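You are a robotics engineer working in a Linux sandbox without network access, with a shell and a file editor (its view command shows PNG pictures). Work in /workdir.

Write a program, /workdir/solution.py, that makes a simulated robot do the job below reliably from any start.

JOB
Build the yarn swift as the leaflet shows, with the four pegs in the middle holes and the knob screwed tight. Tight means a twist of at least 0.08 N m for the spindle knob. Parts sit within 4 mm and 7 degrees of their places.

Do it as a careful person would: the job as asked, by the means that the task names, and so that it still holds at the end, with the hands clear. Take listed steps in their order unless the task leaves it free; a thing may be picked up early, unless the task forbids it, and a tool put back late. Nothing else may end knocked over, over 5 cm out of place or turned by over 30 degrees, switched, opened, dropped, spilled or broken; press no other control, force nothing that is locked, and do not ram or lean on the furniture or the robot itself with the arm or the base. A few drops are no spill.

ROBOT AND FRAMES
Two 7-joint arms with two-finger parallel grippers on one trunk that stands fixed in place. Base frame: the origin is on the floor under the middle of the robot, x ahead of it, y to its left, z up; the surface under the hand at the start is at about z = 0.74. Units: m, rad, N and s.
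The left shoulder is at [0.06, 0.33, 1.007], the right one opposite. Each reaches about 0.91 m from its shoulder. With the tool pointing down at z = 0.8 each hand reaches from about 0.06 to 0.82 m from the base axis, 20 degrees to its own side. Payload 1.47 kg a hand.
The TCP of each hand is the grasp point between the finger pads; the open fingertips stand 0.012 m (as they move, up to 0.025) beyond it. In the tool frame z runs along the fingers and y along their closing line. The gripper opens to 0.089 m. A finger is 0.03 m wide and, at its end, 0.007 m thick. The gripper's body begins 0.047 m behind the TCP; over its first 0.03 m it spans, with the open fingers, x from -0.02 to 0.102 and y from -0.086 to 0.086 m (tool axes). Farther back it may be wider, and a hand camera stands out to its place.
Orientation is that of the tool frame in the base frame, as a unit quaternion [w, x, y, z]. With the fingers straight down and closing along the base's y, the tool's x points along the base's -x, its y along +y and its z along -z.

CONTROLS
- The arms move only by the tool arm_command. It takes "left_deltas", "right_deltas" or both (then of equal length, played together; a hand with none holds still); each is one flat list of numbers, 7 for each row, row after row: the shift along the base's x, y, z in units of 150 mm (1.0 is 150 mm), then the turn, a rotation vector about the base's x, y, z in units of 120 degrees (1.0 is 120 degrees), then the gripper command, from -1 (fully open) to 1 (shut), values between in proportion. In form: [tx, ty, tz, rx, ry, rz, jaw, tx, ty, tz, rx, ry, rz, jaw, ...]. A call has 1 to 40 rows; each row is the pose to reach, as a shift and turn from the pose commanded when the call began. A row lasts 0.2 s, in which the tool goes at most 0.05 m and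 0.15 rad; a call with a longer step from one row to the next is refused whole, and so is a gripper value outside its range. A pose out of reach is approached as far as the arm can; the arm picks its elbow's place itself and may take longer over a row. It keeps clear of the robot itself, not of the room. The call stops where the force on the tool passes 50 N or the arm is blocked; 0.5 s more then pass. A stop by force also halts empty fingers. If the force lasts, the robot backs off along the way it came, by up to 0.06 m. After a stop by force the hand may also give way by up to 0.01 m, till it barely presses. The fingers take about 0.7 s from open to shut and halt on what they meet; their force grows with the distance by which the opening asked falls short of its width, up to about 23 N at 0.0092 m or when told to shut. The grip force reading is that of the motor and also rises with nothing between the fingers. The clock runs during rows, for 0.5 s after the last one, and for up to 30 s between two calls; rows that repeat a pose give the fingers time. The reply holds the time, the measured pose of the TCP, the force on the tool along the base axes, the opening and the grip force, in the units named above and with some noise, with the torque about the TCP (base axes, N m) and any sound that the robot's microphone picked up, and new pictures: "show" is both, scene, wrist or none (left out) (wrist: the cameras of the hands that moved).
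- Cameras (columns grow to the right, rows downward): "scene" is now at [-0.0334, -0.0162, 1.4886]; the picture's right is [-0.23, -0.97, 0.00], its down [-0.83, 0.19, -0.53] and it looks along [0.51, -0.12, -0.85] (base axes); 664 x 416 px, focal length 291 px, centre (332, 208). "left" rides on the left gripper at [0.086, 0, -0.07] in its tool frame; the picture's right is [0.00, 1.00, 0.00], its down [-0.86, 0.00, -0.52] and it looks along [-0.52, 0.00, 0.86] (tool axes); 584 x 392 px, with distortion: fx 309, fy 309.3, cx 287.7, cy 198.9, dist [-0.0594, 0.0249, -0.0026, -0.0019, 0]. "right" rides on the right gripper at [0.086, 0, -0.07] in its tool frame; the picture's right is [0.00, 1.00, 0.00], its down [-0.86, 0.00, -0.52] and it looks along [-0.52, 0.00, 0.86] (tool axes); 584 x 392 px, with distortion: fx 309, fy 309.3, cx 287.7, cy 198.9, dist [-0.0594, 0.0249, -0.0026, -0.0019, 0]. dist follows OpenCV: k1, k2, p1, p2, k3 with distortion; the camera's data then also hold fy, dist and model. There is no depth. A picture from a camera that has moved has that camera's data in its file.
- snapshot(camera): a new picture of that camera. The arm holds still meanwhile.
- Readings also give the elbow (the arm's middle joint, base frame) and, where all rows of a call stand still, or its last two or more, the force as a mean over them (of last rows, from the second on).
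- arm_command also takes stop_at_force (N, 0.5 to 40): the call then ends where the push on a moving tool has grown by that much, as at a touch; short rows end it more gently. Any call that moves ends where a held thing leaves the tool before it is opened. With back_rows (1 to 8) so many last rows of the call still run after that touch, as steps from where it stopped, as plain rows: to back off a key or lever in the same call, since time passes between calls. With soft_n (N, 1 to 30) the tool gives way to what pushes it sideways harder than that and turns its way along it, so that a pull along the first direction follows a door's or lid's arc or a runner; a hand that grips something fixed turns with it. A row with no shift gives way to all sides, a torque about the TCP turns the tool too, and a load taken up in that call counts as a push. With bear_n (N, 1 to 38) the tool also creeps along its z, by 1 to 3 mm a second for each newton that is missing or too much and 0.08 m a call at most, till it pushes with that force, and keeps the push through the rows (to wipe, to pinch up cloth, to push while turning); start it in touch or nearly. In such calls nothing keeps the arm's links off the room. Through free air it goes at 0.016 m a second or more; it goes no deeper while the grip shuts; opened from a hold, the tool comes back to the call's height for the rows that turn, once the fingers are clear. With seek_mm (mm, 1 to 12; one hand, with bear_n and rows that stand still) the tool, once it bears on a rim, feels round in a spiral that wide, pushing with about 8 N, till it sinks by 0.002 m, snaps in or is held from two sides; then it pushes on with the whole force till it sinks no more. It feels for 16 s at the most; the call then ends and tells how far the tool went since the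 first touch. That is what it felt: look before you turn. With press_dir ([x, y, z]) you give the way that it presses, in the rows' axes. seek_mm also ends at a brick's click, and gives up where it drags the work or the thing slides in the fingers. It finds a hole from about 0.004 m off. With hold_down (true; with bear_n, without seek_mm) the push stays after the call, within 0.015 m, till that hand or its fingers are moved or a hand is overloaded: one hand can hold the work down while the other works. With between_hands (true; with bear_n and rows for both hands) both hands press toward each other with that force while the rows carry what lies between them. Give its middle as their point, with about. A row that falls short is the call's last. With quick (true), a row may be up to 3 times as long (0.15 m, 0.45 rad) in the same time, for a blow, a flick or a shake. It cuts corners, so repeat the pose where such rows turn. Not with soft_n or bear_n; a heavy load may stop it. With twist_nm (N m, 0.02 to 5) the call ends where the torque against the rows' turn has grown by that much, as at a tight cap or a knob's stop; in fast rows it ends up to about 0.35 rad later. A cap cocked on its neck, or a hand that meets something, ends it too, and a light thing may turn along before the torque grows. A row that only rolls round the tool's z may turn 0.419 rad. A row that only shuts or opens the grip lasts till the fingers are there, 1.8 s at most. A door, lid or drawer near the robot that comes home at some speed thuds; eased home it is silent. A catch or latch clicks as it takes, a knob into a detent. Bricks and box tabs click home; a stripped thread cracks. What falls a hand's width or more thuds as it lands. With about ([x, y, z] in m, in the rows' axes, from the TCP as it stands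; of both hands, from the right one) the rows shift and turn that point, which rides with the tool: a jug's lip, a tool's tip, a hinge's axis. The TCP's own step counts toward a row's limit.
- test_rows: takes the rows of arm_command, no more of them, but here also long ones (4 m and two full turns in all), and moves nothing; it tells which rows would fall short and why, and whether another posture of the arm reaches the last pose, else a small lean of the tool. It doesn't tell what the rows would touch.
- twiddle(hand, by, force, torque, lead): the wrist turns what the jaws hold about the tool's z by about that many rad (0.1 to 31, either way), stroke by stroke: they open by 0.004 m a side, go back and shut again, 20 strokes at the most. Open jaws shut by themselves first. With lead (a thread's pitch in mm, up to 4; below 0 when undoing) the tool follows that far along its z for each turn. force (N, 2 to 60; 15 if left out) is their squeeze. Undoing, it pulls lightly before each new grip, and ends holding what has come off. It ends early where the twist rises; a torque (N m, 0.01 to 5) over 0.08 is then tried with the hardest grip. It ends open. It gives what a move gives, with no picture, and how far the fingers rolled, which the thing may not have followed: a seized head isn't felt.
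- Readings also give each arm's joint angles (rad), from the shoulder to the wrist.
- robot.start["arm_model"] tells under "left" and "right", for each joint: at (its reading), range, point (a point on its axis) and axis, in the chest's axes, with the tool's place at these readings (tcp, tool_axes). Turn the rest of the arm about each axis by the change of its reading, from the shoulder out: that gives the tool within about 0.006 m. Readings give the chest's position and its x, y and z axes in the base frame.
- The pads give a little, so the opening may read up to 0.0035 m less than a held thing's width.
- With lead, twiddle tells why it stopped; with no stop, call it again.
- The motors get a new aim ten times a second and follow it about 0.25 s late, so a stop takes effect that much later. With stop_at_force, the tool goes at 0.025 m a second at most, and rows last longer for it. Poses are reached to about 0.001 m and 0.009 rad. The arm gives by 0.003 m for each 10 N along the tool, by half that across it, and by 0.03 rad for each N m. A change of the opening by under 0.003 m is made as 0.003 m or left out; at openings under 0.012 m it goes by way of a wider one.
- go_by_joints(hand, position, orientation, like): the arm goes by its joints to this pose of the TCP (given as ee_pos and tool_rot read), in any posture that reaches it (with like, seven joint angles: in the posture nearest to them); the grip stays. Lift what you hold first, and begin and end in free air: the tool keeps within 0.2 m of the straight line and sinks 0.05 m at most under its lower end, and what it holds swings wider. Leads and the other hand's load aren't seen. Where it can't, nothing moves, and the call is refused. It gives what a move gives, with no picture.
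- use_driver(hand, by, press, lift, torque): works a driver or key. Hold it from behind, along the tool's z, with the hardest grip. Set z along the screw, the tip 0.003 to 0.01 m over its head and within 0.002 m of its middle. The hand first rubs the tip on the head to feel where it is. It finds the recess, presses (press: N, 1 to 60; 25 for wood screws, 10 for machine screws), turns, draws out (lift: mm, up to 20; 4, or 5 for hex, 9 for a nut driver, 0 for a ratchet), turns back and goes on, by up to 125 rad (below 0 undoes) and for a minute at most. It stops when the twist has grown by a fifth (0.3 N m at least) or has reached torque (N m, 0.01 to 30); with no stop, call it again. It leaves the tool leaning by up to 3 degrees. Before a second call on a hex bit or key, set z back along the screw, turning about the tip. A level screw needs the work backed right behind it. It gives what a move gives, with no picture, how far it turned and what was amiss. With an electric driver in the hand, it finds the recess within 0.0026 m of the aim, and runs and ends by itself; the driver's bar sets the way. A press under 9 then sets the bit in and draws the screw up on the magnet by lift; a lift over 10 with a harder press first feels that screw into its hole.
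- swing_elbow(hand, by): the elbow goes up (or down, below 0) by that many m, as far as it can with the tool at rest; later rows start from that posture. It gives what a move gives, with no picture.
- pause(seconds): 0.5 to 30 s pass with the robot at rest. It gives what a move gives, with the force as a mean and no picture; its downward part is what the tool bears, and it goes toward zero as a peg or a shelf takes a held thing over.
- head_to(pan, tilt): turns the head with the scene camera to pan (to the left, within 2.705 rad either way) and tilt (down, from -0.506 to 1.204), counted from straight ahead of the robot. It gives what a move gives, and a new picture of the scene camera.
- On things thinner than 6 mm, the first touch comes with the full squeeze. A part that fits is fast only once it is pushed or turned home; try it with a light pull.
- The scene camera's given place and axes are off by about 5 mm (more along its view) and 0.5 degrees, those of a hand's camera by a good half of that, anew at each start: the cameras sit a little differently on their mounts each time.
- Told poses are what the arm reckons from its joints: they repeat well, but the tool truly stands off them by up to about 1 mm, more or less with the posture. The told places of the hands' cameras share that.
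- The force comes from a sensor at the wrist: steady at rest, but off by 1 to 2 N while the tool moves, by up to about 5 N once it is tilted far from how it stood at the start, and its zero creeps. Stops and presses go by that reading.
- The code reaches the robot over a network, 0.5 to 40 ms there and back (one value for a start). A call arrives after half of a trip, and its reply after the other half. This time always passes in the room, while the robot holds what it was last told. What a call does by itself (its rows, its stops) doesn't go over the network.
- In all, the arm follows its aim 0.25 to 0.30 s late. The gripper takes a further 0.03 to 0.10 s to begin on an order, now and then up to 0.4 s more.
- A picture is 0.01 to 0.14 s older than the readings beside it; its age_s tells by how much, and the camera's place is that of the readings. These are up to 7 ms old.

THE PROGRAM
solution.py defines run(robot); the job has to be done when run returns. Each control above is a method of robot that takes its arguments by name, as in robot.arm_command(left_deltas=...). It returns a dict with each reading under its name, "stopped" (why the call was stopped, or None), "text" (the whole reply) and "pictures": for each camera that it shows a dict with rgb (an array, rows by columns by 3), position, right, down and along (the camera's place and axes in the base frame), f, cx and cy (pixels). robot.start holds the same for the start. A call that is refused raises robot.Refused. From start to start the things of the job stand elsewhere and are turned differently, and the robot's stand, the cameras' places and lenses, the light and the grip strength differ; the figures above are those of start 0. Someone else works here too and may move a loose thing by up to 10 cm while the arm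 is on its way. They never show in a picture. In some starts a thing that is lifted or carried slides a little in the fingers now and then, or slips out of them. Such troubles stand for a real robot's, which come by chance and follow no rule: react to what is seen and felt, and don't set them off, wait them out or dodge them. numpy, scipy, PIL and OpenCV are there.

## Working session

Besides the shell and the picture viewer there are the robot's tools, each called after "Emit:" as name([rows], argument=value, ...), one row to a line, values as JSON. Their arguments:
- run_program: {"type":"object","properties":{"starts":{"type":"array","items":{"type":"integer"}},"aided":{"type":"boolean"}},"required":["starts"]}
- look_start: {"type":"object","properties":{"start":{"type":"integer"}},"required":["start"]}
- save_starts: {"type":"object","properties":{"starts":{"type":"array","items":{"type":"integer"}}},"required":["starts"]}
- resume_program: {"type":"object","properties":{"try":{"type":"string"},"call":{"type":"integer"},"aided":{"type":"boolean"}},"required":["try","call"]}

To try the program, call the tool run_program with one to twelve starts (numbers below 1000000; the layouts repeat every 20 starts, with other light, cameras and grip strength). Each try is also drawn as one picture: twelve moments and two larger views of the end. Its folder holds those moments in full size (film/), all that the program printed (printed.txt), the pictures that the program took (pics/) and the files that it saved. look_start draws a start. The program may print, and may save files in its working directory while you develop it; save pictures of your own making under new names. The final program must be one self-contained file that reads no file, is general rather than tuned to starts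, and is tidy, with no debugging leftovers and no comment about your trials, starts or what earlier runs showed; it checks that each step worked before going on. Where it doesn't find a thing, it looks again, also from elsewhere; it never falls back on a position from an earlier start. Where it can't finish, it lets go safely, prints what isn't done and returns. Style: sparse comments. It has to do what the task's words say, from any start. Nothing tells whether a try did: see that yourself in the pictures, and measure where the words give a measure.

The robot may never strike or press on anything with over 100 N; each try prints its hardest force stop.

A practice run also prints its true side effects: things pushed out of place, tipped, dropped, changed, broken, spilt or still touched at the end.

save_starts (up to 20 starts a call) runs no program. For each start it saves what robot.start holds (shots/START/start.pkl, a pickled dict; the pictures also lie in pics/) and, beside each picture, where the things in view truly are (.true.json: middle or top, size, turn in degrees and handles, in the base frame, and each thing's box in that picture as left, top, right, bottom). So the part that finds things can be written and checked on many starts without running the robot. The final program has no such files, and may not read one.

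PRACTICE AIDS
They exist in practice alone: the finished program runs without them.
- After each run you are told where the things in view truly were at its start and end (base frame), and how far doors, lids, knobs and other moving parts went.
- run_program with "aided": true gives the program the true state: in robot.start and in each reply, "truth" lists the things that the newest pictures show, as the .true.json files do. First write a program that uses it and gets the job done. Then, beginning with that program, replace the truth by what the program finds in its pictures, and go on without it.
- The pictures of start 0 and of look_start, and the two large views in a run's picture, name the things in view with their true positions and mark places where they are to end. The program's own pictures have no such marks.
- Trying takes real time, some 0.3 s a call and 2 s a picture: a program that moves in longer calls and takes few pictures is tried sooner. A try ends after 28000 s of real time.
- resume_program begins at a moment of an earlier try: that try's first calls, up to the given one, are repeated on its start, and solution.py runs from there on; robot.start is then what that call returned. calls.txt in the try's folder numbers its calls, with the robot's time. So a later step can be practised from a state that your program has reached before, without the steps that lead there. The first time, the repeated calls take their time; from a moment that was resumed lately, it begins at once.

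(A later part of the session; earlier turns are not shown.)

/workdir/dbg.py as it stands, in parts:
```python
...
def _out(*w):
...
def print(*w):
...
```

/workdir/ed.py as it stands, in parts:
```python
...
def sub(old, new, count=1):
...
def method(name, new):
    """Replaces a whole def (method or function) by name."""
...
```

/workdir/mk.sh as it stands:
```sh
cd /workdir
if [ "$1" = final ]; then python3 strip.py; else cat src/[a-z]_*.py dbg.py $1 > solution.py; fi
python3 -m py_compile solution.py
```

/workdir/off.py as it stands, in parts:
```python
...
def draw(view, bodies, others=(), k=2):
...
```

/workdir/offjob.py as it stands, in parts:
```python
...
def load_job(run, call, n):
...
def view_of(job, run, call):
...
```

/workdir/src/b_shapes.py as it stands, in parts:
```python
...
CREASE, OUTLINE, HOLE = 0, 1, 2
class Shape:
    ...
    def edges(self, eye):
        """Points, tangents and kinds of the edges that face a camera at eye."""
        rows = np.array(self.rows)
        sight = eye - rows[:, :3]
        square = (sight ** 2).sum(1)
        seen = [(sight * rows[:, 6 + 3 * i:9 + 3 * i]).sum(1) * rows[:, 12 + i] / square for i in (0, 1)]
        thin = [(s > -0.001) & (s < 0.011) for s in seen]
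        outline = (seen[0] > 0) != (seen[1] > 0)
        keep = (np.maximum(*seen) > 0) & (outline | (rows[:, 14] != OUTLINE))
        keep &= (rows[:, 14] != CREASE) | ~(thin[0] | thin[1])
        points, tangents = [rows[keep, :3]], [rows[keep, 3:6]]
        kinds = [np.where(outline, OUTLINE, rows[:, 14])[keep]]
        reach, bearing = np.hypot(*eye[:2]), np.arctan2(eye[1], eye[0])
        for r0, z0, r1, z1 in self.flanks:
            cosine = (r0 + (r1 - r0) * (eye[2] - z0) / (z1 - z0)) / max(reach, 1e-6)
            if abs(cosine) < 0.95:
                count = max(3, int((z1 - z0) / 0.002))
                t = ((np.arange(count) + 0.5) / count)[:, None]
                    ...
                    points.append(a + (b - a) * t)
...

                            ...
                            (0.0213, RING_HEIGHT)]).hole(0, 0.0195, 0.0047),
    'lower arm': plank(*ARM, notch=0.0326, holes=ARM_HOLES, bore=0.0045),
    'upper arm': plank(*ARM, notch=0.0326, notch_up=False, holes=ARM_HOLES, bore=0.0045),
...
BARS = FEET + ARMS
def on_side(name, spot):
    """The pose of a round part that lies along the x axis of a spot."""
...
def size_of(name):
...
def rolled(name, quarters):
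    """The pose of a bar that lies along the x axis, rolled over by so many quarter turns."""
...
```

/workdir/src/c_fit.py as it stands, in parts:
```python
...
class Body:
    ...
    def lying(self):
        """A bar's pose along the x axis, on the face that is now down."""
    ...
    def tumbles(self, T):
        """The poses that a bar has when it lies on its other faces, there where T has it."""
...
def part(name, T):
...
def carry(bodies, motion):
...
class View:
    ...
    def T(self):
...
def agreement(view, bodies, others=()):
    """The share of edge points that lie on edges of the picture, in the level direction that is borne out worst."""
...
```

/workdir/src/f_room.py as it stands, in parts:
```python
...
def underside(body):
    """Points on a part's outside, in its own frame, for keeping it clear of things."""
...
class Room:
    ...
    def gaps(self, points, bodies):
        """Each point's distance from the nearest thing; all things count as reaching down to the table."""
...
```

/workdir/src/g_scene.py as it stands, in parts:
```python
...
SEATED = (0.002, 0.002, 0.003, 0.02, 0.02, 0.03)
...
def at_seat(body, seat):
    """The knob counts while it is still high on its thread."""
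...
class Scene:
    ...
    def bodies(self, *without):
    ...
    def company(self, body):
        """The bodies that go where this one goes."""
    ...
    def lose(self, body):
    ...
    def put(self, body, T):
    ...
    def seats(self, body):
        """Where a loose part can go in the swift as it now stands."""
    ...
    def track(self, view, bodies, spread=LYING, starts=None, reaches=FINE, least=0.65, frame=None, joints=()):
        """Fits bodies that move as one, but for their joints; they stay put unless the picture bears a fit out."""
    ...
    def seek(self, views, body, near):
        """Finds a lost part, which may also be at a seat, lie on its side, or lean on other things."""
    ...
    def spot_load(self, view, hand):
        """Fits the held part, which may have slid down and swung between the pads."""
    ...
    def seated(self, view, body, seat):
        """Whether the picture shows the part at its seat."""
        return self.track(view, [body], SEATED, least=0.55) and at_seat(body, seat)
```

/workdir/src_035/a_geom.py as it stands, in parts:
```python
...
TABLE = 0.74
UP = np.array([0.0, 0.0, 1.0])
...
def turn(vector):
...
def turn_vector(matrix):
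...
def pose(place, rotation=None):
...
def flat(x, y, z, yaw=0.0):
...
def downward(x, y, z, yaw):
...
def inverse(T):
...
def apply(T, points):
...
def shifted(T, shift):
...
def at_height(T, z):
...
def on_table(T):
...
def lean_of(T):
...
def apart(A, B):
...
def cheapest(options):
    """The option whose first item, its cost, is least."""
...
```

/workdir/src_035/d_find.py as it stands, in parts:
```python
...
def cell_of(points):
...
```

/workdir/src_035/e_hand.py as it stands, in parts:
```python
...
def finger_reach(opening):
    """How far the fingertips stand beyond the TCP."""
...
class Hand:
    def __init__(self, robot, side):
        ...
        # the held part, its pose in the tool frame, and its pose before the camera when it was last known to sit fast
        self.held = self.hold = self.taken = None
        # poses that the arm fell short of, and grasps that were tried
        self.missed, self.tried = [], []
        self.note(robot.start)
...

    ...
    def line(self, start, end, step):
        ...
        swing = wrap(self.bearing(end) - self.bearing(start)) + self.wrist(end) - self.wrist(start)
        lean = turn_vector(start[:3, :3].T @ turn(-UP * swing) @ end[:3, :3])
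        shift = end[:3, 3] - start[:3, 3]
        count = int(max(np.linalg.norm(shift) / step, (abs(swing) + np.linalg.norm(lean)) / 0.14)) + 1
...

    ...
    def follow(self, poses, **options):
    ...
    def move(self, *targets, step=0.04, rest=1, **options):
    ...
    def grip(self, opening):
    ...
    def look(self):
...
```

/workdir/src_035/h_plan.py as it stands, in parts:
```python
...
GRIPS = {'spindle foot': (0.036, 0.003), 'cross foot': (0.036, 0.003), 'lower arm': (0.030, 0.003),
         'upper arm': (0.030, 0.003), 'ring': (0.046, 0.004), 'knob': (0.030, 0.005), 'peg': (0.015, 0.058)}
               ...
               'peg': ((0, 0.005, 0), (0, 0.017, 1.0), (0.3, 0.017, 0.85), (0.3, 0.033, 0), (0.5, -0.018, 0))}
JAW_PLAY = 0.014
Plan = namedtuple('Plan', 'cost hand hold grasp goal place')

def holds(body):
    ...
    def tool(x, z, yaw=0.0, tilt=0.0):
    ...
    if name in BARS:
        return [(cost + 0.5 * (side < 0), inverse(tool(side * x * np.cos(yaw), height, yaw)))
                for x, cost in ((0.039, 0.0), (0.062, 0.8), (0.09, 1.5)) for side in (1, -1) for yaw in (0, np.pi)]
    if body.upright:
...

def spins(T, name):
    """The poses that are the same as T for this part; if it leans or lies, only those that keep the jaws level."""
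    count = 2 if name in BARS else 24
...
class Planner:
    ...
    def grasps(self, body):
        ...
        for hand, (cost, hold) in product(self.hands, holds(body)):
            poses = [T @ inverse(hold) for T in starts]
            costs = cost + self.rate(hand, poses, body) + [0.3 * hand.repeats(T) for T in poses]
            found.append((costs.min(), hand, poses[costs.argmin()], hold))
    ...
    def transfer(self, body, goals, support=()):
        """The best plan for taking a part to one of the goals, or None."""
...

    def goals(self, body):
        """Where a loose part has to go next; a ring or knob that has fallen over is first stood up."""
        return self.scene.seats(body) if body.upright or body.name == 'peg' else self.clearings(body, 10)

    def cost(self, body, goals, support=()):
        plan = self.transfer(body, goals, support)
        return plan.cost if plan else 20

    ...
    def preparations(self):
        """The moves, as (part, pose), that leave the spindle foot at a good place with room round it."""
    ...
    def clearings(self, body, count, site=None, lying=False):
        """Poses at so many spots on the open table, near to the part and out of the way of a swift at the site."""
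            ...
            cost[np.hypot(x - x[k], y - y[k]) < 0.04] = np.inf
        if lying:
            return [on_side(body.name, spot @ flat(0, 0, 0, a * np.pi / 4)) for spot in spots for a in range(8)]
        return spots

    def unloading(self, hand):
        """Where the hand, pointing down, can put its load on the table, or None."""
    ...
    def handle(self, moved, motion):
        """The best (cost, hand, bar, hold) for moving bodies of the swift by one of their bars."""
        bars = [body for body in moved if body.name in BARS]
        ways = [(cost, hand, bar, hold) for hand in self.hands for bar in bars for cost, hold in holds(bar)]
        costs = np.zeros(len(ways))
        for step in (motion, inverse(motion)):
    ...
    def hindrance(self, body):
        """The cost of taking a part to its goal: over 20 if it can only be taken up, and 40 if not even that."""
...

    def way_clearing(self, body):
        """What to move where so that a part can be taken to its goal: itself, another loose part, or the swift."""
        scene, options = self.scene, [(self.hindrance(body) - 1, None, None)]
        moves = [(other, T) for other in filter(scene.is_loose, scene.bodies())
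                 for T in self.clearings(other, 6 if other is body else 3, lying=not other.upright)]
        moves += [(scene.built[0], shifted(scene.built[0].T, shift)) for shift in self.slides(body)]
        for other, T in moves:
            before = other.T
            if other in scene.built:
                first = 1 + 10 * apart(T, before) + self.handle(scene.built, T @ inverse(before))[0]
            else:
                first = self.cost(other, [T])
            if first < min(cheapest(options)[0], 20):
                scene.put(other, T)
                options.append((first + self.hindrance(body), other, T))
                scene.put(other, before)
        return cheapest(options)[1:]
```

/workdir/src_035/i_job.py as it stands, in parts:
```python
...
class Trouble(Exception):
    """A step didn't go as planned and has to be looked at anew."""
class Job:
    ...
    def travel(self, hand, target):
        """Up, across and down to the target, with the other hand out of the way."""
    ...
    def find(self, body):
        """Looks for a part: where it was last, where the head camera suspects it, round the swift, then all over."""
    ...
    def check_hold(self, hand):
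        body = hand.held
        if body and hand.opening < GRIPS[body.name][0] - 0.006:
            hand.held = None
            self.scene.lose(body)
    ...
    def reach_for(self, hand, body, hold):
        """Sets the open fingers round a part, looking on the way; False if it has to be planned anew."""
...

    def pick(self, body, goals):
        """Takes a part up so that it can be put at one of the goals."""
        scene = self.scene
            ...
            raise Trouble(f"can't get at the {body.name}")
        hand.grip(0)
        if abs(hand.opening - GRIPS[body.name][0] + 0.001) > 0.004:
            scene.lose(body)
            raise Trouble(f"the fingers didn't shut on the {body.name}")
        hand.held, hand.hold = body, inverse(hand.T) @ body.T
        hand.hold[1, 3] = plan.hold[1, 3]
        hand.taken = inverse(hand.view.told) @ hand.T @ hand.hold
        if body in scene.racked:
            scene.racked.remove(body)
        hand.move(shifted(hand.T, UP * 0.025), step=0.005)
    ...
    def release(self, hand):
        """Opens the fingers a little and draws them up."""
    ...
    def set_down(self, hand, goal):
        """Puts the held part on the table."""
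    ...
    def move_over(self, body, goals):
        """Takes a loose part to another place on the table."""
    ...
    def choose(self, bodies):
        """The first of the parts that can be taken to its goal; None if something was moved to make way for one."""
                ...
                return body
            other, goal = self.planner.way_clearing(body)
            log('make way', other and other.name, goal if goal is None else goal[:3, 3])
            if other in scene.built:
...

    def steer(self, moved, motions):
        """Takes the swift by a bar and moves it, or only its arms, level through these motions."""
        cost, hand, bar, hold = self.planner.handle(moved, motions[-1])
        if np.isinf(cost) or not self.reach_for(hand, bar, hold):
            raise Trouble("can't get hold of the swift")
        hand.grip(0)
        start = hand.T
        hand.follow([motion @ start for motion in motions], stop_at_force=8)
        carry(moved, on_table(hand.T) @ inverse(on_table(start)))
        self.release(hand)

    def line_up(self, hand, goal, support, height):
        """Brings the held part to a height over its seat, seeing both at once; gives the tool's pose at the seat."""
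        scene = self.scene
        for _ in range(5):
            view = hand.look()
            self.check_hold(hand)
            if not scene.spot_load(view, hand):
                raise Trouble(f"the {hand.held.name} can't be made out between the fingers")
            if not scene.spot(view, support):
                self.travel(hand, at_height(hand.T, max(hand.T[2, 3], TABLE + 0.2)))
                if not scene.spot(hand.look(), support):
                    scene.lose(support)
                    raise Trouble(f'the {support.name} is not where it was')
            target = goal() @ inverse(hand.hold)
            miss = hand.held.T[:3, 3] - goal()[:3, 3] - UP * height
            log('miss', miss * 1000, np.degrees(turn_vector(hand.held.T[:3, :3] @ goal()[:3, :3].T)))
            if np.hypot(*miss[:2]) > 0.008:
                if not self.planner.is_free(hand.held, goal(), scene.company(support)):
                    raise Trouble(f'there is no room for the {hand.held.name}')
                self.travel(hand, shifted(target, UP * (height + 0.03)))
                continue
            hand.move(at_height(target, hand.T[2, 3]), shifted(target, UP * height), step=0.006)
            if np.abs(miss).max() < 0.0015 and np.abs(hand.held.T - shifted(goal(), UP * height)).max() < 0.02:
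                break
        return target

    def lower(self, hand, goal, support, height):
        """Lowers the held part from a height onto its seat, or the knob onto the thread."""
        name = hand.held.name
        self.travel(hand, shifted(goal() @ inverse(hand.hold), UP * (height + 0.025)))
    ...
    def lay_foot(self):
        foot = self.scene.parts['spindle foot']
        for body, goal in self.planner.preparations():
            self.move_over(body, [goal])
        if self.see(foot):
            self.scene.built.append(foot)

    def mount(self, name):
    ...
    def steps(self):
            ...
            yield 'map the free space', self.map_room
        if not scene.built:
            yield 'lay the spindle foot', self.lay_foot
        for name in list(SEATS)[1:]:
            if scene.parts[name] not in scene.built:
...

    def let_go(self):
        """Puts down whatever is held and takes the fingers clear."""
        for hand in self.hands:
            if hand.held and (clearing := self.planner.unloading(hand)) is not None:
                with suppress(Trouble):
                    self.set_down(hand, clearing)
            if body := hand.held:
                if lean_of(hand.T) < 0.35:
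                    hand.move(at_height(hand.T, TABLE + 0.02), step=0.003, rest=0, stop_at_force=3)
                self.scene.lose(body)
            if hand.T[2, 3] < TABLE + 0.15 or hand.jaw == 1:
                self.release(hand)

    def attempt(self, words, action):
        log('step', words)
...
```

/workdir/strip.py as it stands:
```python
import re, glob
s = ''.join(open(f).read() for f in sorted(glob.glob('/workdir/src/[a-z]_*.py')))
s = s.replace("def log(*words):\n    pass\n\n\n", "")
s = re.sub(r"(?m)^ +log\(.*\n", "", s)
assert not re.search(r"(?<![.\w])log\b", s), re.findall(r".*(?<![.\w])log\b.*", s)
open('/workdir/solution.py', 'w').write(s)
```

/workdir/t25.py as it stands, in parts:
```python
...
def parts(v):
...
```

View /workdir/v/a.png

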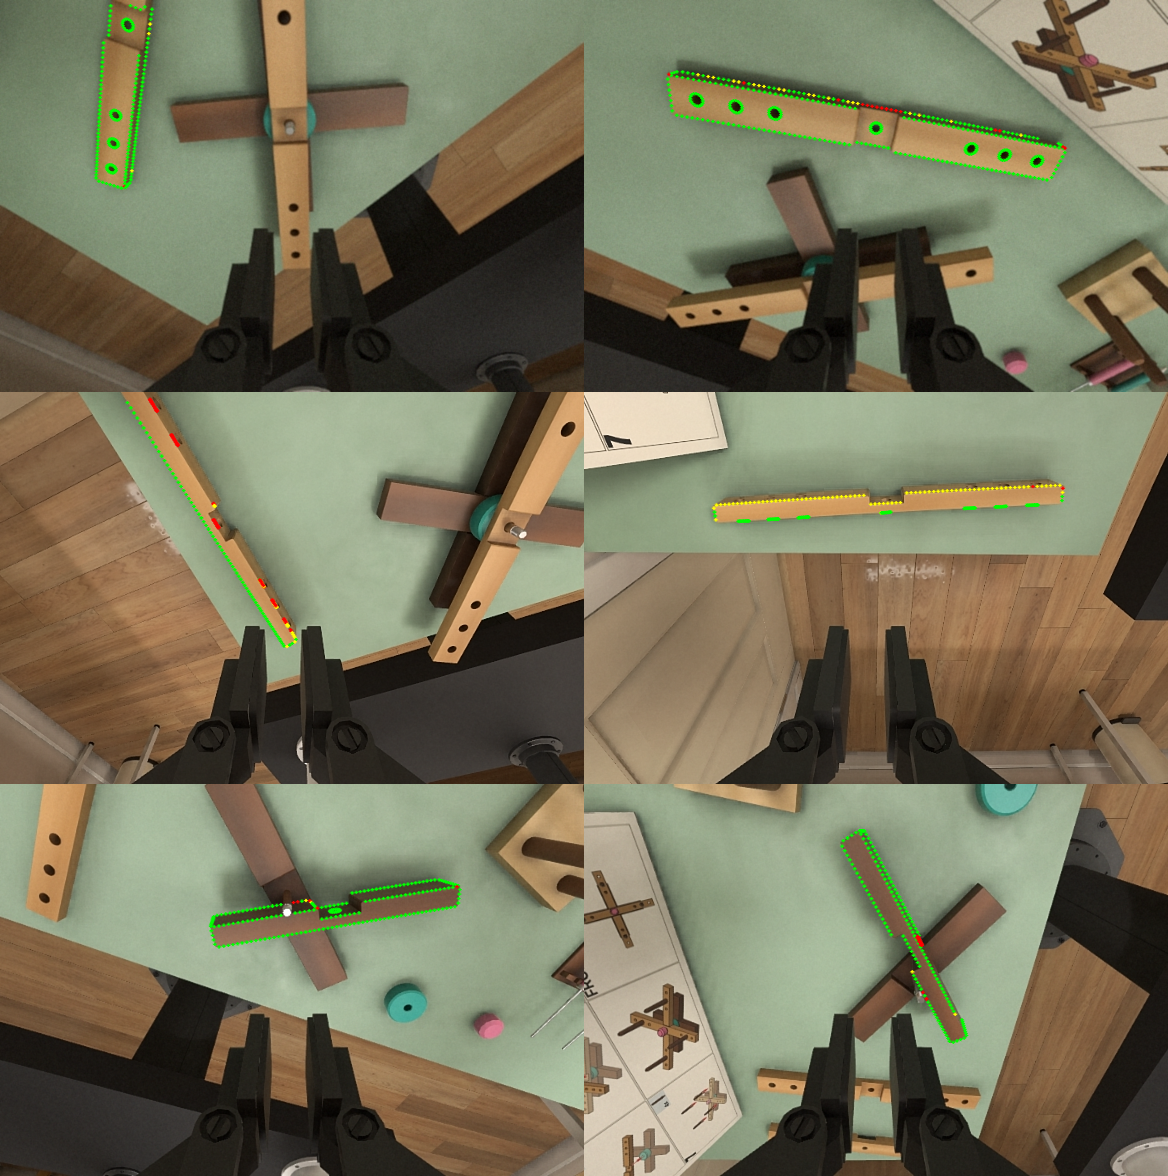

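```bash
cd /workdir && cat > t32.py <<'EOF'
from offjob import *
import off, time, sys
rows = []
off.log = lambda *w: rows.append(w)
run, n, name, c1, c2 = ('026_start16', 16, 'upper arm', 157, 163)
views = []
for c in (c1, c2):
    job = load_job(run, c, n); views.append(view_of(job, run, c))
sc = job.scene; body = sc.parts[name]; sc.handled.add(body); T0 = body.T
ims = []
for vs in (views[:1], views[1:], views):
    sc.lose(body); rows.clear()
    s = sc.seek(vs, body, body.middle)
    print(len(vs), s, body.T[:3, 3] * 1000, body.T[:3, 2], [round(agreement(v, [body], sc.bodies(body)), 2) for v in views])
    for r in rows[:4]: print('  first', r)
    for r in sorted([r for r in rows if r[0] == 'rest'], key=lambda r: -r[1] - r[2])[:6]: print('  ', r)
    ims.append(np.hstack([draw(v, [body], sc.bodies(body), 2)[y:y + 400, x:x + 800] for v, (x, y) in zip(views, ((100, 150), (220, 50)))]))
cv2.imwrite('v/a.png', np.vstack(ims))
EOF
python3 t32.py
```

```text
1 1.658993286154441 [485.353 303.888 755.   ] [-0.063  0.998  0.   ] [0.87, 0.81]
  first ('rest', np.float64(0.11493645042734967), np.float64(-0.01200513517807969), array([469.073, 250.684, 823.05 ]), array([-0.015, -0.001,  1.   ]))
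  first ('rest', np.float64(0.10277678122628948), np.float64(0.12130258518963531), array([480.727, 265.521, 836.964]), array([ 0.372, -0.928, -0.013]))
  first ('rest', np.float64(0.08681214030186234), np.float64(-0.00038164188752168315), array([470.131, 248.349, 839.023]), array([-0.002,  0.004, -1.   ]))
  first ('rest', np.float64(0.10333021562122967), np.float64(0.10441136741873142), array([471.939, 245.935, 836.667]), array([-0.322,  0.945,  0.048]))
   ('rest', np.float64(0.9233552285074036), np.float64(0.7356380576470374), array([485.418, 303.797, 753.594]), array([-0.063,  0.998,  0.006]))
   ('rest', np.float64(0.645033851685124), np.float64(0.7106879773124962), array([476.267, 302.755, 754.891]), array([-0.066,  0.998,  0.008]))
   ('rest', np.float64(0.6863454166103886), np.float64(0.6612476748834493), array([454.637, 317.84 , 753.881]), array([ 0.065, -0.998, -0.006]))
   ('rest', np.float64(0.6564184041327948), np.float64(0.6882972858599887), array([453.066, 302.181, 752.406]), array([-0.059,  0.998,  0.004]))
   ('rest', np.float64(0.6689559944257305), np.float64(0.6633996520426733), array([474.897, 319.009, 754.113]), array([ 0.064, -0.998, -0.007]))
   ('rest', np.float64(0.6684161942640815), np.float64(0.6612476748834493), array([454.734, 317.85 , 753.873]), array([ 0.066, -0.998, -0.006]))
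1 1.5749515080057432 [485.381 303.624 755.   ] [-0.061  0.998  0.   ] [0.88, 0.84]
  first ('rest', np.float64(0.08993053097900627), np.float64(0.46852567611801665), array([488.636, 313.161, 716.702]), array([-0.024,  0.338,  0.941]))
  first ('rest', np.float64(0.7923787258272451), np.float64(0.690690516756126), array([484.221, 319.509, 754.662]), array([ 0.061, -0.998, -0.005]))
  first ('rest', np.float64(0.055319214456587315), np.float64(0.4288963798629533), array([482.373, 314.057, 747.526]), array([ 0.024, -0.402, -0.915]))
  first ('rest', np.float64(0.8154666019099288), np.float64(0.7543561171131561), array([485.338, 303.546, 754.595]), array([-0.061,  0.998,  0.006]))
   ('rest', np.float64(0.820595390892587), np.float64(0.7543561171131561), array([485.343, 303.538, 754.624]), array([-0.061,  0.998,  0.006]))
   ('rest', np.float64(0.818723879895061), np.float64(0.7547907598128432), array([485.246, 303.53 , 754.634]), array([-0.061,  0.998,  0.006]))
   ('rest', np.float64(0.8181432109421826), np.float64(0.7543561171131561), array([485.356, 303.532, 754.658]), array([-0.061,  0.998,  0.006]))
   ('rest', np.float64(0.8173264319620276), np.float64(0.7543561171131561), array([485.358, 303.537, 754.634]), array([-0.061,  0.998,  0.006]))
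   ('rest', np.float64(0.8154666019099288), np.float64(0.7543561171131561), array([485.338, 303.546, 754.595]), array([-0.061,  0.998,  0.006]))
   ('rest', np.float64(0.8147191202510436), np.float64(0.754640438767949), array([485.38 , 303.541, 754.622]), array([-0.061,  0.998,  0.006]))
2 1.4025934891992096 [486.288 308.004 752.334] [-0.059  0.952  0.299] [0.58, 0.77]
  first ('rest', np.float64(0.25216312287149245), np.float64(0.4674699478744905), array([482.955, 307.131, 735.444]), array([0.097, 0.351, 0.931]))
  first ('rest', np.float64(0.5205854899850588), np.float64(0.6807747425908885), array([484.897, 307.365, 754.399]), array([-0.061,  0.967,  0.248]))
  first ('rest', np.float64(0.1712679911384693), np.float64(0.49353806824418794), array([476.885, 321.2  , 727.617]), array([ 0.038, -0.101, -0.994]))
  first ('rest', np.float64(0.24152553727472914), np.float64(0.5740284013750732), array([482.373, 326.054, 752.117]), array([ 0.057, -0.931, -0.361]))
   ('rest', np.float64(0.6766681051294261), np.float64(0.7259253840697836), array([486.288, 308.004, 752.334]), array([-0.059,  0.952,  0.299]))
   ('rest', np.float64(0.6350089702506121), np.float64(0.7266168258958556), array([486.306, 308.   , 752.35 ]), array([-0.059,  0.952,  0.299]))
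   ('rest', np.float64(0.5268943670923198), np.float64(0.7338393382340926), array([485.498, 308.129, 751.493]), array([-0.059,  0.955,  0.292]))
   ('rest', np.float64(0.5805468092781995), np.float64(0.6784400926448947), array([484.563, 307.577, 753.804]), array([-0.061,  0.966,  0.252]))
   ('rest', np.float64(0.5605034150585395), np.float64(0.6790178747718828), array([484.745, 307.471, 754.094]), array([-0.061,  0.966,  0.25 ]))
   ('rest', np.float64(0.5396197851002517), np.float64(0.679704639121995), array([485.531, 307.337, 754.391]), array([-0.06 ,  0.968,  0.245]))
```

View /workdir/v/a.png

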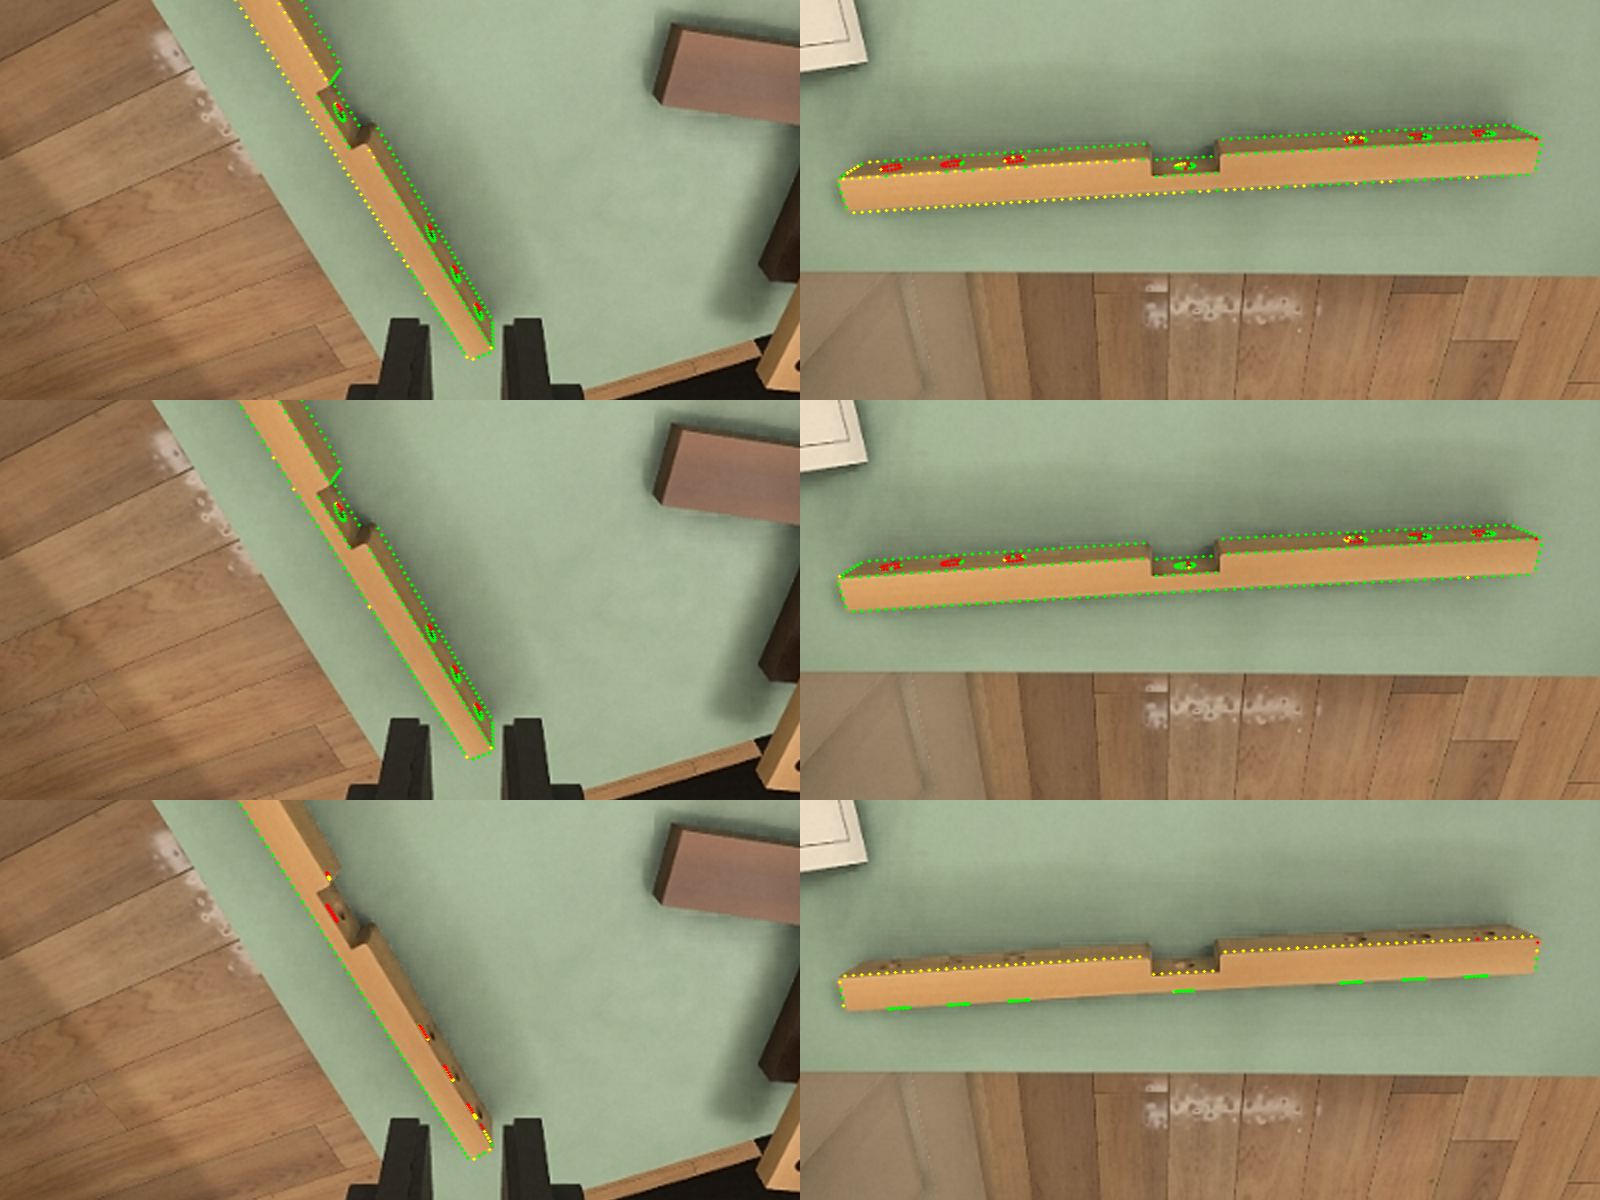

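```bash
cd /workdir && python3 - <<'EOF'
from ed import *
sub("""        keep &= (rows[:, 14] != CREASE) | ~(thin[0] | thin[1])
""", """        keep &= (rows[:, 14] != CREASE) | ~(thin[0] | thin[1])
        keep &= (rows[:, 14] != HOLE) | (seen[0] * np.sqrt(square) > 0.35)
""")
EOF
python3 t32.py | grep -v "  "; python3 t31.py; cat t30.py | head -40
```

```text
026_start12 1 score 1.73 [641.873  -3.468 756.   ] [ 0.  0. -1.] [0.64] 1.6s
026_start12 2 score 1.70 [641.082  -4.611 756.   ] [ 0.  0. -1.] [0.97, 0.94] 5.4s
026_start16 1 score 1.72 [485.158 304.054 755.   ] [-0.063  0.998  0.   ] [0.88] 2.5s
026_start16 2 score 1.69 [486.212 303.899 755.   ] [-0.064  0.998  0.   ] [0.88, 0.87] 3.0s
026_start18 1 score 1.61 [ 549.385 -116.215  772.387] [-0.862 -0.505  0.048] [0.91] 3.7s
026_start18 2 score 1.62 [ 549.734 -116.158  773.279] [-0.863 -0.504  0.047] [0.9, 0.94] 4.9s
from offjob import *
import off, re
off.log = lambda *w: None
def show(*a): print(*[np.round(x, 5).tolist() if isinstance(x, (np.ndarray, float, np.floating)) else x for x in a])
for run in ('031_start117', '033_start124', '031_start115', '033_start102'):
    n = int(run.split('start')[1]) % 20; txt = open('/workdir/runs/%s/log.txt' % run).read()
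    c = int(re.search(r'#(\d+) \d+s step lay', txt).group(1)); job = load_job(run, c, n)
    show([(b.name, np.round(T, 5)[:3].tolist()) for b, T in job.planner.preparations()])
    for c in map(int, re.findall(r'#(\d+) \d+s step (?:put the knob|set a peg)', txt)[:3]):
        job = load_job(run, c, n); sc, pl = job.scene, job.planner
        for b in [b for b in sc.bodies() if b not in sc.built and b.name != 'holder' and sc.seats(b)][:2]:
            p = pl.transfer(b, pl.goals(b), sc.built); show(b.name, *([p.cost, p.grasp, p.place] if p else []))
            show(np.array(pl.clearings(b, 2, lying=True))[:, :3].sum(0))
        show(pl.handle(sc.built, pose([0.01, 0, 0]))[0], pl.viewpoint(job.hands, np.array([.5, -.1, .74]))[1], pl.route(job.hands[0], downward(.5, .1, .85, 3))[0])
    for c in list(map(int, re.findall(r'#(\d+) \d+s sought 1', txt)))[:3]:
        job = load_job(run, c, n); sc = job.scene
        if sc.lost:
            b = sc.lost[0]; show(b.name, sc.seek([view_of(job, run, c)], b, b.middle), b.T)
    job = load_job(run, 0, n); sc = job.scene; sc.survey(view_of(job, run, 5)); show(np.array([b.T[:3, 3] for b in sc.bodies()]))
```

```bash
cd /workdir && cat > e16.py <<'EOF'
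from ed import *

# ---- hand
sub("""        self.held = self.hold = self.taken = None
""", """        self.held = self.hold = self.taken = None
        self.width = 0.0
""")
sub("""        lean = turn_vector(start[:3, :3].T @ turn(-UP * swing) @ end[:3, :3])
""", """        swing *= max(abs(start[2, 1]), abs(end[2, 1])) < 0.5
        lean = turn_vector(start[:3, :3].T @ turn(-UP * swing) @ end[:3, :3])
""")

# ---- planner
sub("""JAW_PLAY = 0.014
""", """JAW_PLAY, HANDOVER = 0.014, (0.44, 0.0, TABLE + 0.22)
""")
sub("""        return [(cost + 0.5 * (side < 0), inverse(tool(side * x * np.cos(yaw), height, yaw)))
""", """        return [(cost + 0.5 * (side < 0), inverse(tool(side * x * np.cos(yaw), height, yaw)) @ body.lying)
""")
sub("""def spins(T, name):
""", '''def presses(bar):
    """Ways to set the open fingertips just over a bar's top, in the form that holds gives."""
    top = apply(bar.lying, underside(bar))[:, 2].max() + finger_reach(GRIPS[bar.name][0] + JAW_PLAY) + 0.002
    return [(30 * abs(x), inverse(downward(x, 0, top, yaw)) @ bar.lying)
            for x in (0, 0.065, -0.065) for yaw in (np.pi / 2, -np.pi / 2)]


def spins(T, name):
''')
sub("""            poses = [T @ inverse(hold) for T in starts]
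""", """            # a bar on its edge has to turn its top to the other hand
            if hand.sign * hold[1, 2] < -0.5:
                continue
            poses = [T @ inverse(hold) for T in starts]
""")
method('goals', '''
    def goals(self, body):
        """Where a loose part has to go next; one that has fallen over is first righted."""
        if body.name in BARS and not body.upright:
            return [flat(*HANDOVER, yaw) @ body.lying for yaw in (0, np.pi)]
        return (body.upright or body.name == 'peg') and self.scene.seats(body) or self.clearings(body, 10)
''')
sub("""        if lying:
            return [on_side(body.name, spot @ flat(0, 0, 0, a * np.pi / 4)) for spot in spots for a in range(8)]
""", """        if lying and body.name in BARS:
            return [spot @ flat(0, 0, 0, yaw) @ body.lying for spot in spots for yaw in (0, np.pi)]
        if lying:
            return [on_side(body.name, spot @ flat(0, 0, 0, a * np.pi / 4)) for spot in spots for a in range(8)]
""")
sub('''        """The best (cost, hand, bar, hold) for moving bodies of the swift by one of their bars."""
        bars = [body for body in moved if body.name in BARS]
        ways = [(cost, hand, bar, hold) for hand in self.hands for bar in bars for cost, hold in holds(bar)]
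''', '''        """The best (cost, hand, bar, hold) for steering bodies by one of their bars."""
        ways = [(cost, hand, bar, hold) for hand in self.hands for bar in moved if bar.name in BARS
                for cost, hold in (holds if bar in self.scene.built else presses)(bar)]
''')
method('slides', '''
    def slides(self, moved, body):
        """Shifts of the swift or of a loose bar that may make room round a part, and meet nothing."""
        scene, room = self.scene, self.scene.room
        bars = [apply(bar.T, underside(bar)) for bar in moved if bar.name in BARS]
        own, others = apply(body.T, underside(body)), scene.bodies(body, *moved)
        near, now = room.gaps(own, moved).min(), room.gaps(np.vstack(bars), others).min()
        rim = min(room.to_edge[cell_of(np.vstack(bars[:2]))].min() - 0.001, 0.005)
        for length, angle in product((0.025, 0.05, 0.08), np.arange(12) * np.pi / 6) if near < 0.06 else ():
            shifts = np.outer([0.25, 0.5, 0.75, 1], turn(UP * angle)[:, 0] * length)[:, None]
            if (room.gaps(own - shifts, moved).min() > min(near - 0.002, 0.005)
                    and room.gaps(np.vstack(bars) + shifts, others).min() > min(now - 0.001, 0.008)
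                    and room.to_edge[cell_of(np.vstack(bars[:2]) + shifts[-1])].min() > max(rim, 0)):
                yield shifts[-1, 0]
''')
method('way_clearing', '''
    def way_clearing(self, body):
        """What to move so that a part can be taken to its goal, where to, and whether by sliding."""
        scene, options = self.scene, [(self.hindrance(body) - 1, None, None, False)]
        loose = list(filter(scene.is_loose, scene.bodies()))
        moves = [(other, T, False) for other in loose
                 for T in self.clearings(other, 6 if other is body else 3, lying=not other.upright)]
        moves += [(other, shifted(other.T, shift), True) for other in loose + scene.built[:1] if other.name in BARS
                  for shift in self.slides(scene.company(other), body)]
        for other, T, sliding in moves:
            before = other.T
            if sliding:
                first = 1 + 10 * apart(T, before) + self.handle(scene.company(other), T @ inverse(before))[0]
            else:
                first = self.cost(other, [T])
            if first < min(cheapest(options)[0], 20):
                scene.put(other, T)
                options.append((first + self.hindrance(body), other, T, sliding))
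                scene.put(other, before)
        return cheapest(options)[1:]
''')

# ---- job
sub("""        if body and hand.opening < GRIPS[body.name][0] - 0.006:
""", """        if body and hand.opening < hand.width - 0.006:
""")
sub("""        hand.grip(0)
        if abs(hand.opening - GRIPS[body.name][0] + 0.001) > 0.004:
            scene.lose(body)
            raise Trouble(f"the fingers didn't shut on the {body.name}")
        hand.held, hand.hold = body, inverse(hand.T) @ body.T
        hand.hold[1, 3] = plan.hold[1, 3]
        hand.taken = inverse(hand.view.told) @ hand.T @ hand.hold
        if body in scene.racked:
""", """        self.seize(hand, body, plan.hold)
        if body in scene.racked:
""")
sub('''    def pick(self, body, goals):
''', '''    def seize(self, hand, body, hold):
        """Shuts the fingers on a part that the hand has just looked at."""
        hand.width = size_of(body.name)[2] if abs(hold[1, 2]) > 0.7 else GRIPS[body.name][0]
        hand.grip(0)
        self.scene.handled.add(body)
        if abs(hand.opening - hand.width + 0.001) > 0.004:
            self.scene.lose(body)
            raise Trouble(f"the fingers didn't shut on the {body.name}")
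        hand.held, hand.hold = body, inverse(hand.T) @ body.T
        hand.hold[1, 3] = hold[1, 3]
        hand.taken = inverse(hand.view.told) @ hand.T @ hand.hold

    def pick(self, body, goals):
''')
sub("""            other, goal = self.planner.way_clearing(body)
""", """            other, goal, sliding = self.planner.way_clearing(body)
""")
sub("""            if other in scene.built:
                self.steer(scene.built, [pose((goal - other.T)[:3, 3] * t) for t in np.arange(1, 17) / 16])
""", """            if sliding:
                self.steer(scene.company(other), [pose((goal - other.T)[:3, 3] * t) for t in np.arange(1, 17) / 16])
""")
method('steer', '''
    def steer(self, moved, motions):
        """Moves bodies level through these motions: the swift by a grip on a bar, a loose bar by a push on its top."""
        cost, hand, bar, hold = self.planner.handle(moved, motions[-1])
        if np.isinf(cost) or not self.reach_for(hand, bar, hold):
            raise Trouble(f"can't get hold of the {bar.name}")
        start = hand.T
        if bar in self.scene.built:
            hand.grip(0)
            hand.follow([motion @ start for motion in motions], stop_at_force=8)
        else:
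            hand.follow([start] * 5 + [motion @ start for motion in motions], bear_n=4)
        carry(moved, on_table(hand.T) @ inverse(on_table(start)))
        self.release(hand)

    def turn_over(self, bar):
        """Passes a bar that has fallen over from one hand to the other, which so gets it the right way up."""
        if not self.choose([bar]):
            return
        holder = self.pick(bar, self.planner.goals(bar)).hand
        empty, meeting = self.hands[holder is self.hands[0]], downward(*HANDOVER, np.pi)
        self.travel(holder, meeting)
        self.scene.spot_load(holder.look(), holder)
        roll = holder.sign * np.arccos(bar.lying[2, 2]) / 2
        empty.grip(GRIPS[bar.name][0] + JAW_PLAY)
        try:
            holder.move(meeting @ pose([0, 0, 0], turn([-roll, 0, 0])))
            self.check_hold(holder)
            grasps = [bar.T @ inverse(hold) for _, hold in holds(part(bar.name, np.eye(4)))]
            grasp = min((T for T in grasps if T[0, 0] > 0 and abs(T[0, 3] - HANDOVER[0]) > 0.07),
                        key=lambda T: abs(T[0, 3] - HANDOVER[0]))
            if empty.move(grasp @ pose(-UP * 0.06)) or empty.move(grasp, step=0.004, stop_at_force=4):
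                raise Trouble(f'the fingers met something at the {bar.name}')
            empty.look()
            self.seize(empty, bar, inverse(grasp) @ bar.T)
            holder.held, holder, empty = None, empty, holder
        finally:
            empty.grip(0.06)
            empty.move(empty.T @ pose(-UP * 0.08), empty.rest)
            holder.move(meeting)
        self.check_hold(holder)
        self.let_go()
''')
sub("""        for body, goal in self.planner.preparations():
            self.move_over(body, [goal])
""", """        for body, goal in self.planner.preparations():
            if not self.choose([body]):
                return
            self.move_over(body, [goal])
""")
sub("""        if not scene.built:
            yield 'lay the spindle foot', self.lay_foot
""", """        for name in BARS:
            if not scene.parts[name].upright:
                yield f'turn the {name} over', lambda: self.turn_over(scene.parts[name])
        if not scene.built:
            yield 'lay the spindle foot', self.lay_foot
""")
method('let_go', '''
    def let_go(self):
        """Puts down whatever is held, to be looked at anew, and takes the fingers clear."""
        for hand in self.hands:
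            if body := hand.held:
                if (clearing := self.planner.unloading(hand)) is not None:
                    with suppress(Trouble):
                        self.set_down(hand, clearing)
                if hand.held and lean_of(hand.T) < 0.35:
                    hand.move(at_height(hand.T, TABLE + 0.02), step=0.003, rest=0, stop_at_force=3)
                self.scene.lose(body)
            if hand.T[2, 3] < TABLE + 0.15 or hand.jaw == 1:
                self.release(hand)
''')
sub("""        return self.track(view, [body], SEATED, least=0.55) and at_seat(body, seat)
""", """        starts = body.tumbles(body.T)[::2] if body.name in BARS else None
        return self.track(view, [body], SEATED, starts, least=0.55) and at_seat(body, seat)
""")
EOF
python3 e16.py && cat > t33.py <<'EOF'
from offjob import *
import off, time
off.log = lambda *w: None
job = load_job('034_start125', 141, 5); sc, pl = job.scene, job.planner
b = sc.parts['lower arm']
t = time.time(); print(pl.hindrance(b)); o, T, s = pl.way_clearing(b); print(o.name, (T - o.T)[:3, 3], s, time.time() - t)
c, h, bar, hold = pl.handle([o], T @ inverse(o.T)); print(c, h.side, hold)
sc.put(o, T); print(pl.hindrance(b))
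job = load_job('034_start127', 125, 7); sc, pl = job.scene, job.planner
b = sc.parts['lower arm']; sc.handled.add(b); sc.lose(b)
vs = [view_of(load_job('034_start127', c, 7), '034_start127', c) for c in (123, 125)]
sc.seek(vs, b, b.middle); print(b.T, b.upright, b.lying)
t = time.time(); p = pl.transfer(b, pl.goals(b), sc.built); print(p, time.time() - t)
EOF
python3 t33.py
```

```text
40
upper arm [-0.022  0.013 -0.   ] True 1.2146148681640625
0.08001240518955621 left [[-0.    -1.     0.     0.   ]
 [-1.     0.     0.     0.   ]
 [ 0.     0.    -1.     0.041]
 [ 0.     0.     0.     1.   ]]
1.1266249637720676
[[-0.658 -0.751 -0.055  0.433]
 [-0.749  0.66  -0.051  0.156]
 [ 0.075  0.008 -0.997  0.768]
 [ 0.     0.     0.     1.   ]] False [[ 1.     0.     0.     0.   ]
 [ 0.    -1.    -0.     0.   ]
 [ 0.     0.    -1.     0.016]
 [ 0.     0.     0.     1.   ]]
Plan(cost=np.float64(0.5834506629226852), hand=<off.Hand object at 0x7fd42692e710>, hold=array([[ 1.   ,  0.   , -0.   ,  0.039],
       [-0.   ,  1.   ,  0.   , -0.   ],
       [ 0.   , -0.   ,  1.   ,  0.012],
       [ 0.   ,  0.   ,  0.   ,  1.   ]]), grasp=array([[-0.658, -0.751, -0.055,  0.46 ],
       [-0.749,  0.66 , -0.051,  0.185],
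       [ 0.075,  0.008, -0.997,  0.777],
       [ 0.   ,  0.   ,  0.   ,  1.   ]]), goal=0, place=array([[ 1.   ,  0.   ,  0.   ,  0.44 ],
       [-0.   , -1.   , -0.   , -0.   ],
       [-0.   ,  0.   , -1.   ,  0.976],
       [ 0.   ,  0.   ,  0.   ,  1.   ]])) 0.02441549301147461
```

```bash
cd /workdir && cat > x7.py <<'EOF'
TUMBLE = [('lower arm', 2), ('upper arm', 1)]
_RESUME = ('015_start8', 65)
def tumble(self, bar, k):
    holder = self.pick(bar, [flat(*HANDOVER, 0)]).hand
    empty, meeting = self.hands[holder is self.hands[0]], downward(*HANDOVER, np.pi)
    self.travel(holder, meeting)
    self.scene.spot_load(holder.look(), holder)
    roll = holder.sign * k * np.pi / 4
    empty.grip(GRIPS[bar.name][0] + JAW_PLAY)
    holder.move(meeting @ pose([0, 0, 0], turn([-roll, 0, 0])))
    _out('holder', holder.side, holder.T, holder.joints)
    grasps = [bar.T @ inverse(hold) for q in range(4) for _, hold in holds(part(bar.name, rolled(bar.name, q)))]
    grasp = min((T for T in grasps if T[0, 0] > 0 and abs(T[0, 3] - HANDOVER[0]) > 0.07 and T[:3, 2] @ (holder.T[:3, 2] * [1, -1, 1]) > 0.9), key=lambda T: abs(T[0, 3] - HANDOVER[0]))
    _out(empty.move(grasp @ pose(-UP * 0.06)), empty.move(grasp, step=0.004, stop_at_force=4))
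    _out('empty', empty.T - grasp, empty.joints)
    empty.look(); holder.look(); self.robot.head_to(pan=0.0, tilt=1.0)
    self.seize(empty, bar, inverse(grasp) @ bar.T)
    _out('opening', empty.opening, self.robot.pause(seconds=0.5)['text'])
    holder.held, holder, empty = None, empty, holder
    empty.grip(0.06)
    empty.move(empty.T @ pose(-UP * 0.08), empty.rest)
    holder.move(meeting)
    _out('joints', holder.joints, empty.joints)
    self.let_go()
_build = Job.build
def build(self):
    for name, k in TUMBLE:
        self.attempt('TUMBLE %s' % name, lambda: tumble(self, self.scene.parts[name], k))
        self.scene.parts[name].T = on_table(self.scene.parts[name].T @ inverse(self.scene.parts[name].lying))
        self.attempt('find', lambda: self.find(self.scene.parts[name]))
    _build(self)
Job.build = build
_steps = Job.steps
Job.steps = lambda self: (s for s in _steps(self) if s[0] not in ('set a peg', 'check the swift', 'put the knob on', 'screw the knob tight'))
EOF
sh mk.sh x7.py
```

```text
(no output)
```

Emit:
resume_program(try="015_start8", call=65)

```text
start 8: the program ran to its end; ended at 539 s after 221 calls; force stops 0; side effects: none; picture: runs/036_start8/film.png
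truly, at the start (base frame, m): spindle foot middle [0.658, -0.136, 0.772], turned 130.0 degrees; cross foot middle [0.542, -0.291, 0.749], turned 2.0 degrees; spacer ring middle [0.459, -0.389, 0.75], turned -4.0 degrees; swift arm middle [0.609, 0.042, 0.748], turned -174.0 degrees; swift arm middle [0.58, 0.148, 0.748], turned 3.0 degrees; yarn peg middle [0.588, -0.409, 0.792], turned -61.0 degrees; yarn peg middle [0.615, -0.458, 0.792], turned -61.0 degrees; yarn peg middle [0.637, -0.382, 0.792], turned -61.0 degrees; yarn peg middle [0.664, -0.431, 0.792], turned -61.0 degrees; spindle knob middle [0.521, -0.441, 0.751], turned -139.0 degrees; pen blank middle [0.573, -0.527, 0.762], turned -90.0 degrees; pen blank middle [0.573, -0.583, 0.762], turned -90.0 degrees; pen rest middle [0.604, -0.555, 0.75], turned -90.0 degrees; peg holder middle [0.626, -0.42, 0.751], turned -61.0 degrees; end knob middle [0.504, -0.695, 0.747], turned -90.0 degrees; end knob middle [0.504, -0.755, 0.747], turned -90.0 degrees
truly, at the end (base frame, m): spindle foot middle [0.532, -0.119, 0.772], turned -130.0 degrees; cross foot middle [0.532, -0.119, 0.749], turned -40.0 degrees; spacer ring middle [0.532, -0.119, 0.768], turned -4.0 degrees; swift arm middle [0.532, -0.119, 0.786], turned 50.0 degrees; swift arm middle [0.532, -0.119, 0.786], turned -40.0 degrees; yarn peg middle [0.588, -0.409, 0.792], turned -61.0 degrees; yarn peg middle [0.615, -0.458, 0.792], turned -61.0 degrees; yarn peg middle [0.637, -0.382, 0.792], turned -61.0 degrees; yarn peg middle [0.664, -0.431, 0.792], turned -61.0 degrees; spindle knob middle [0.521, -0.441, 0.751], turned -139.0 degrees; pen blank middle [0.573, -0.527, 0.762], turned -90.0 degrees; end knob middle [0.504, -0.695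, 0.747], turned -90.0 degrees; pen blank middle [0.573, -0.583, 0.762], turned -90.0 degrees; pen rest middle [0.604, -0.555, 0.75], turned -90.0 degrees; peg holder middle [0.626, -0.42, 0.751], turned -61.0 degrees
#286 The yarn swift is built.
```

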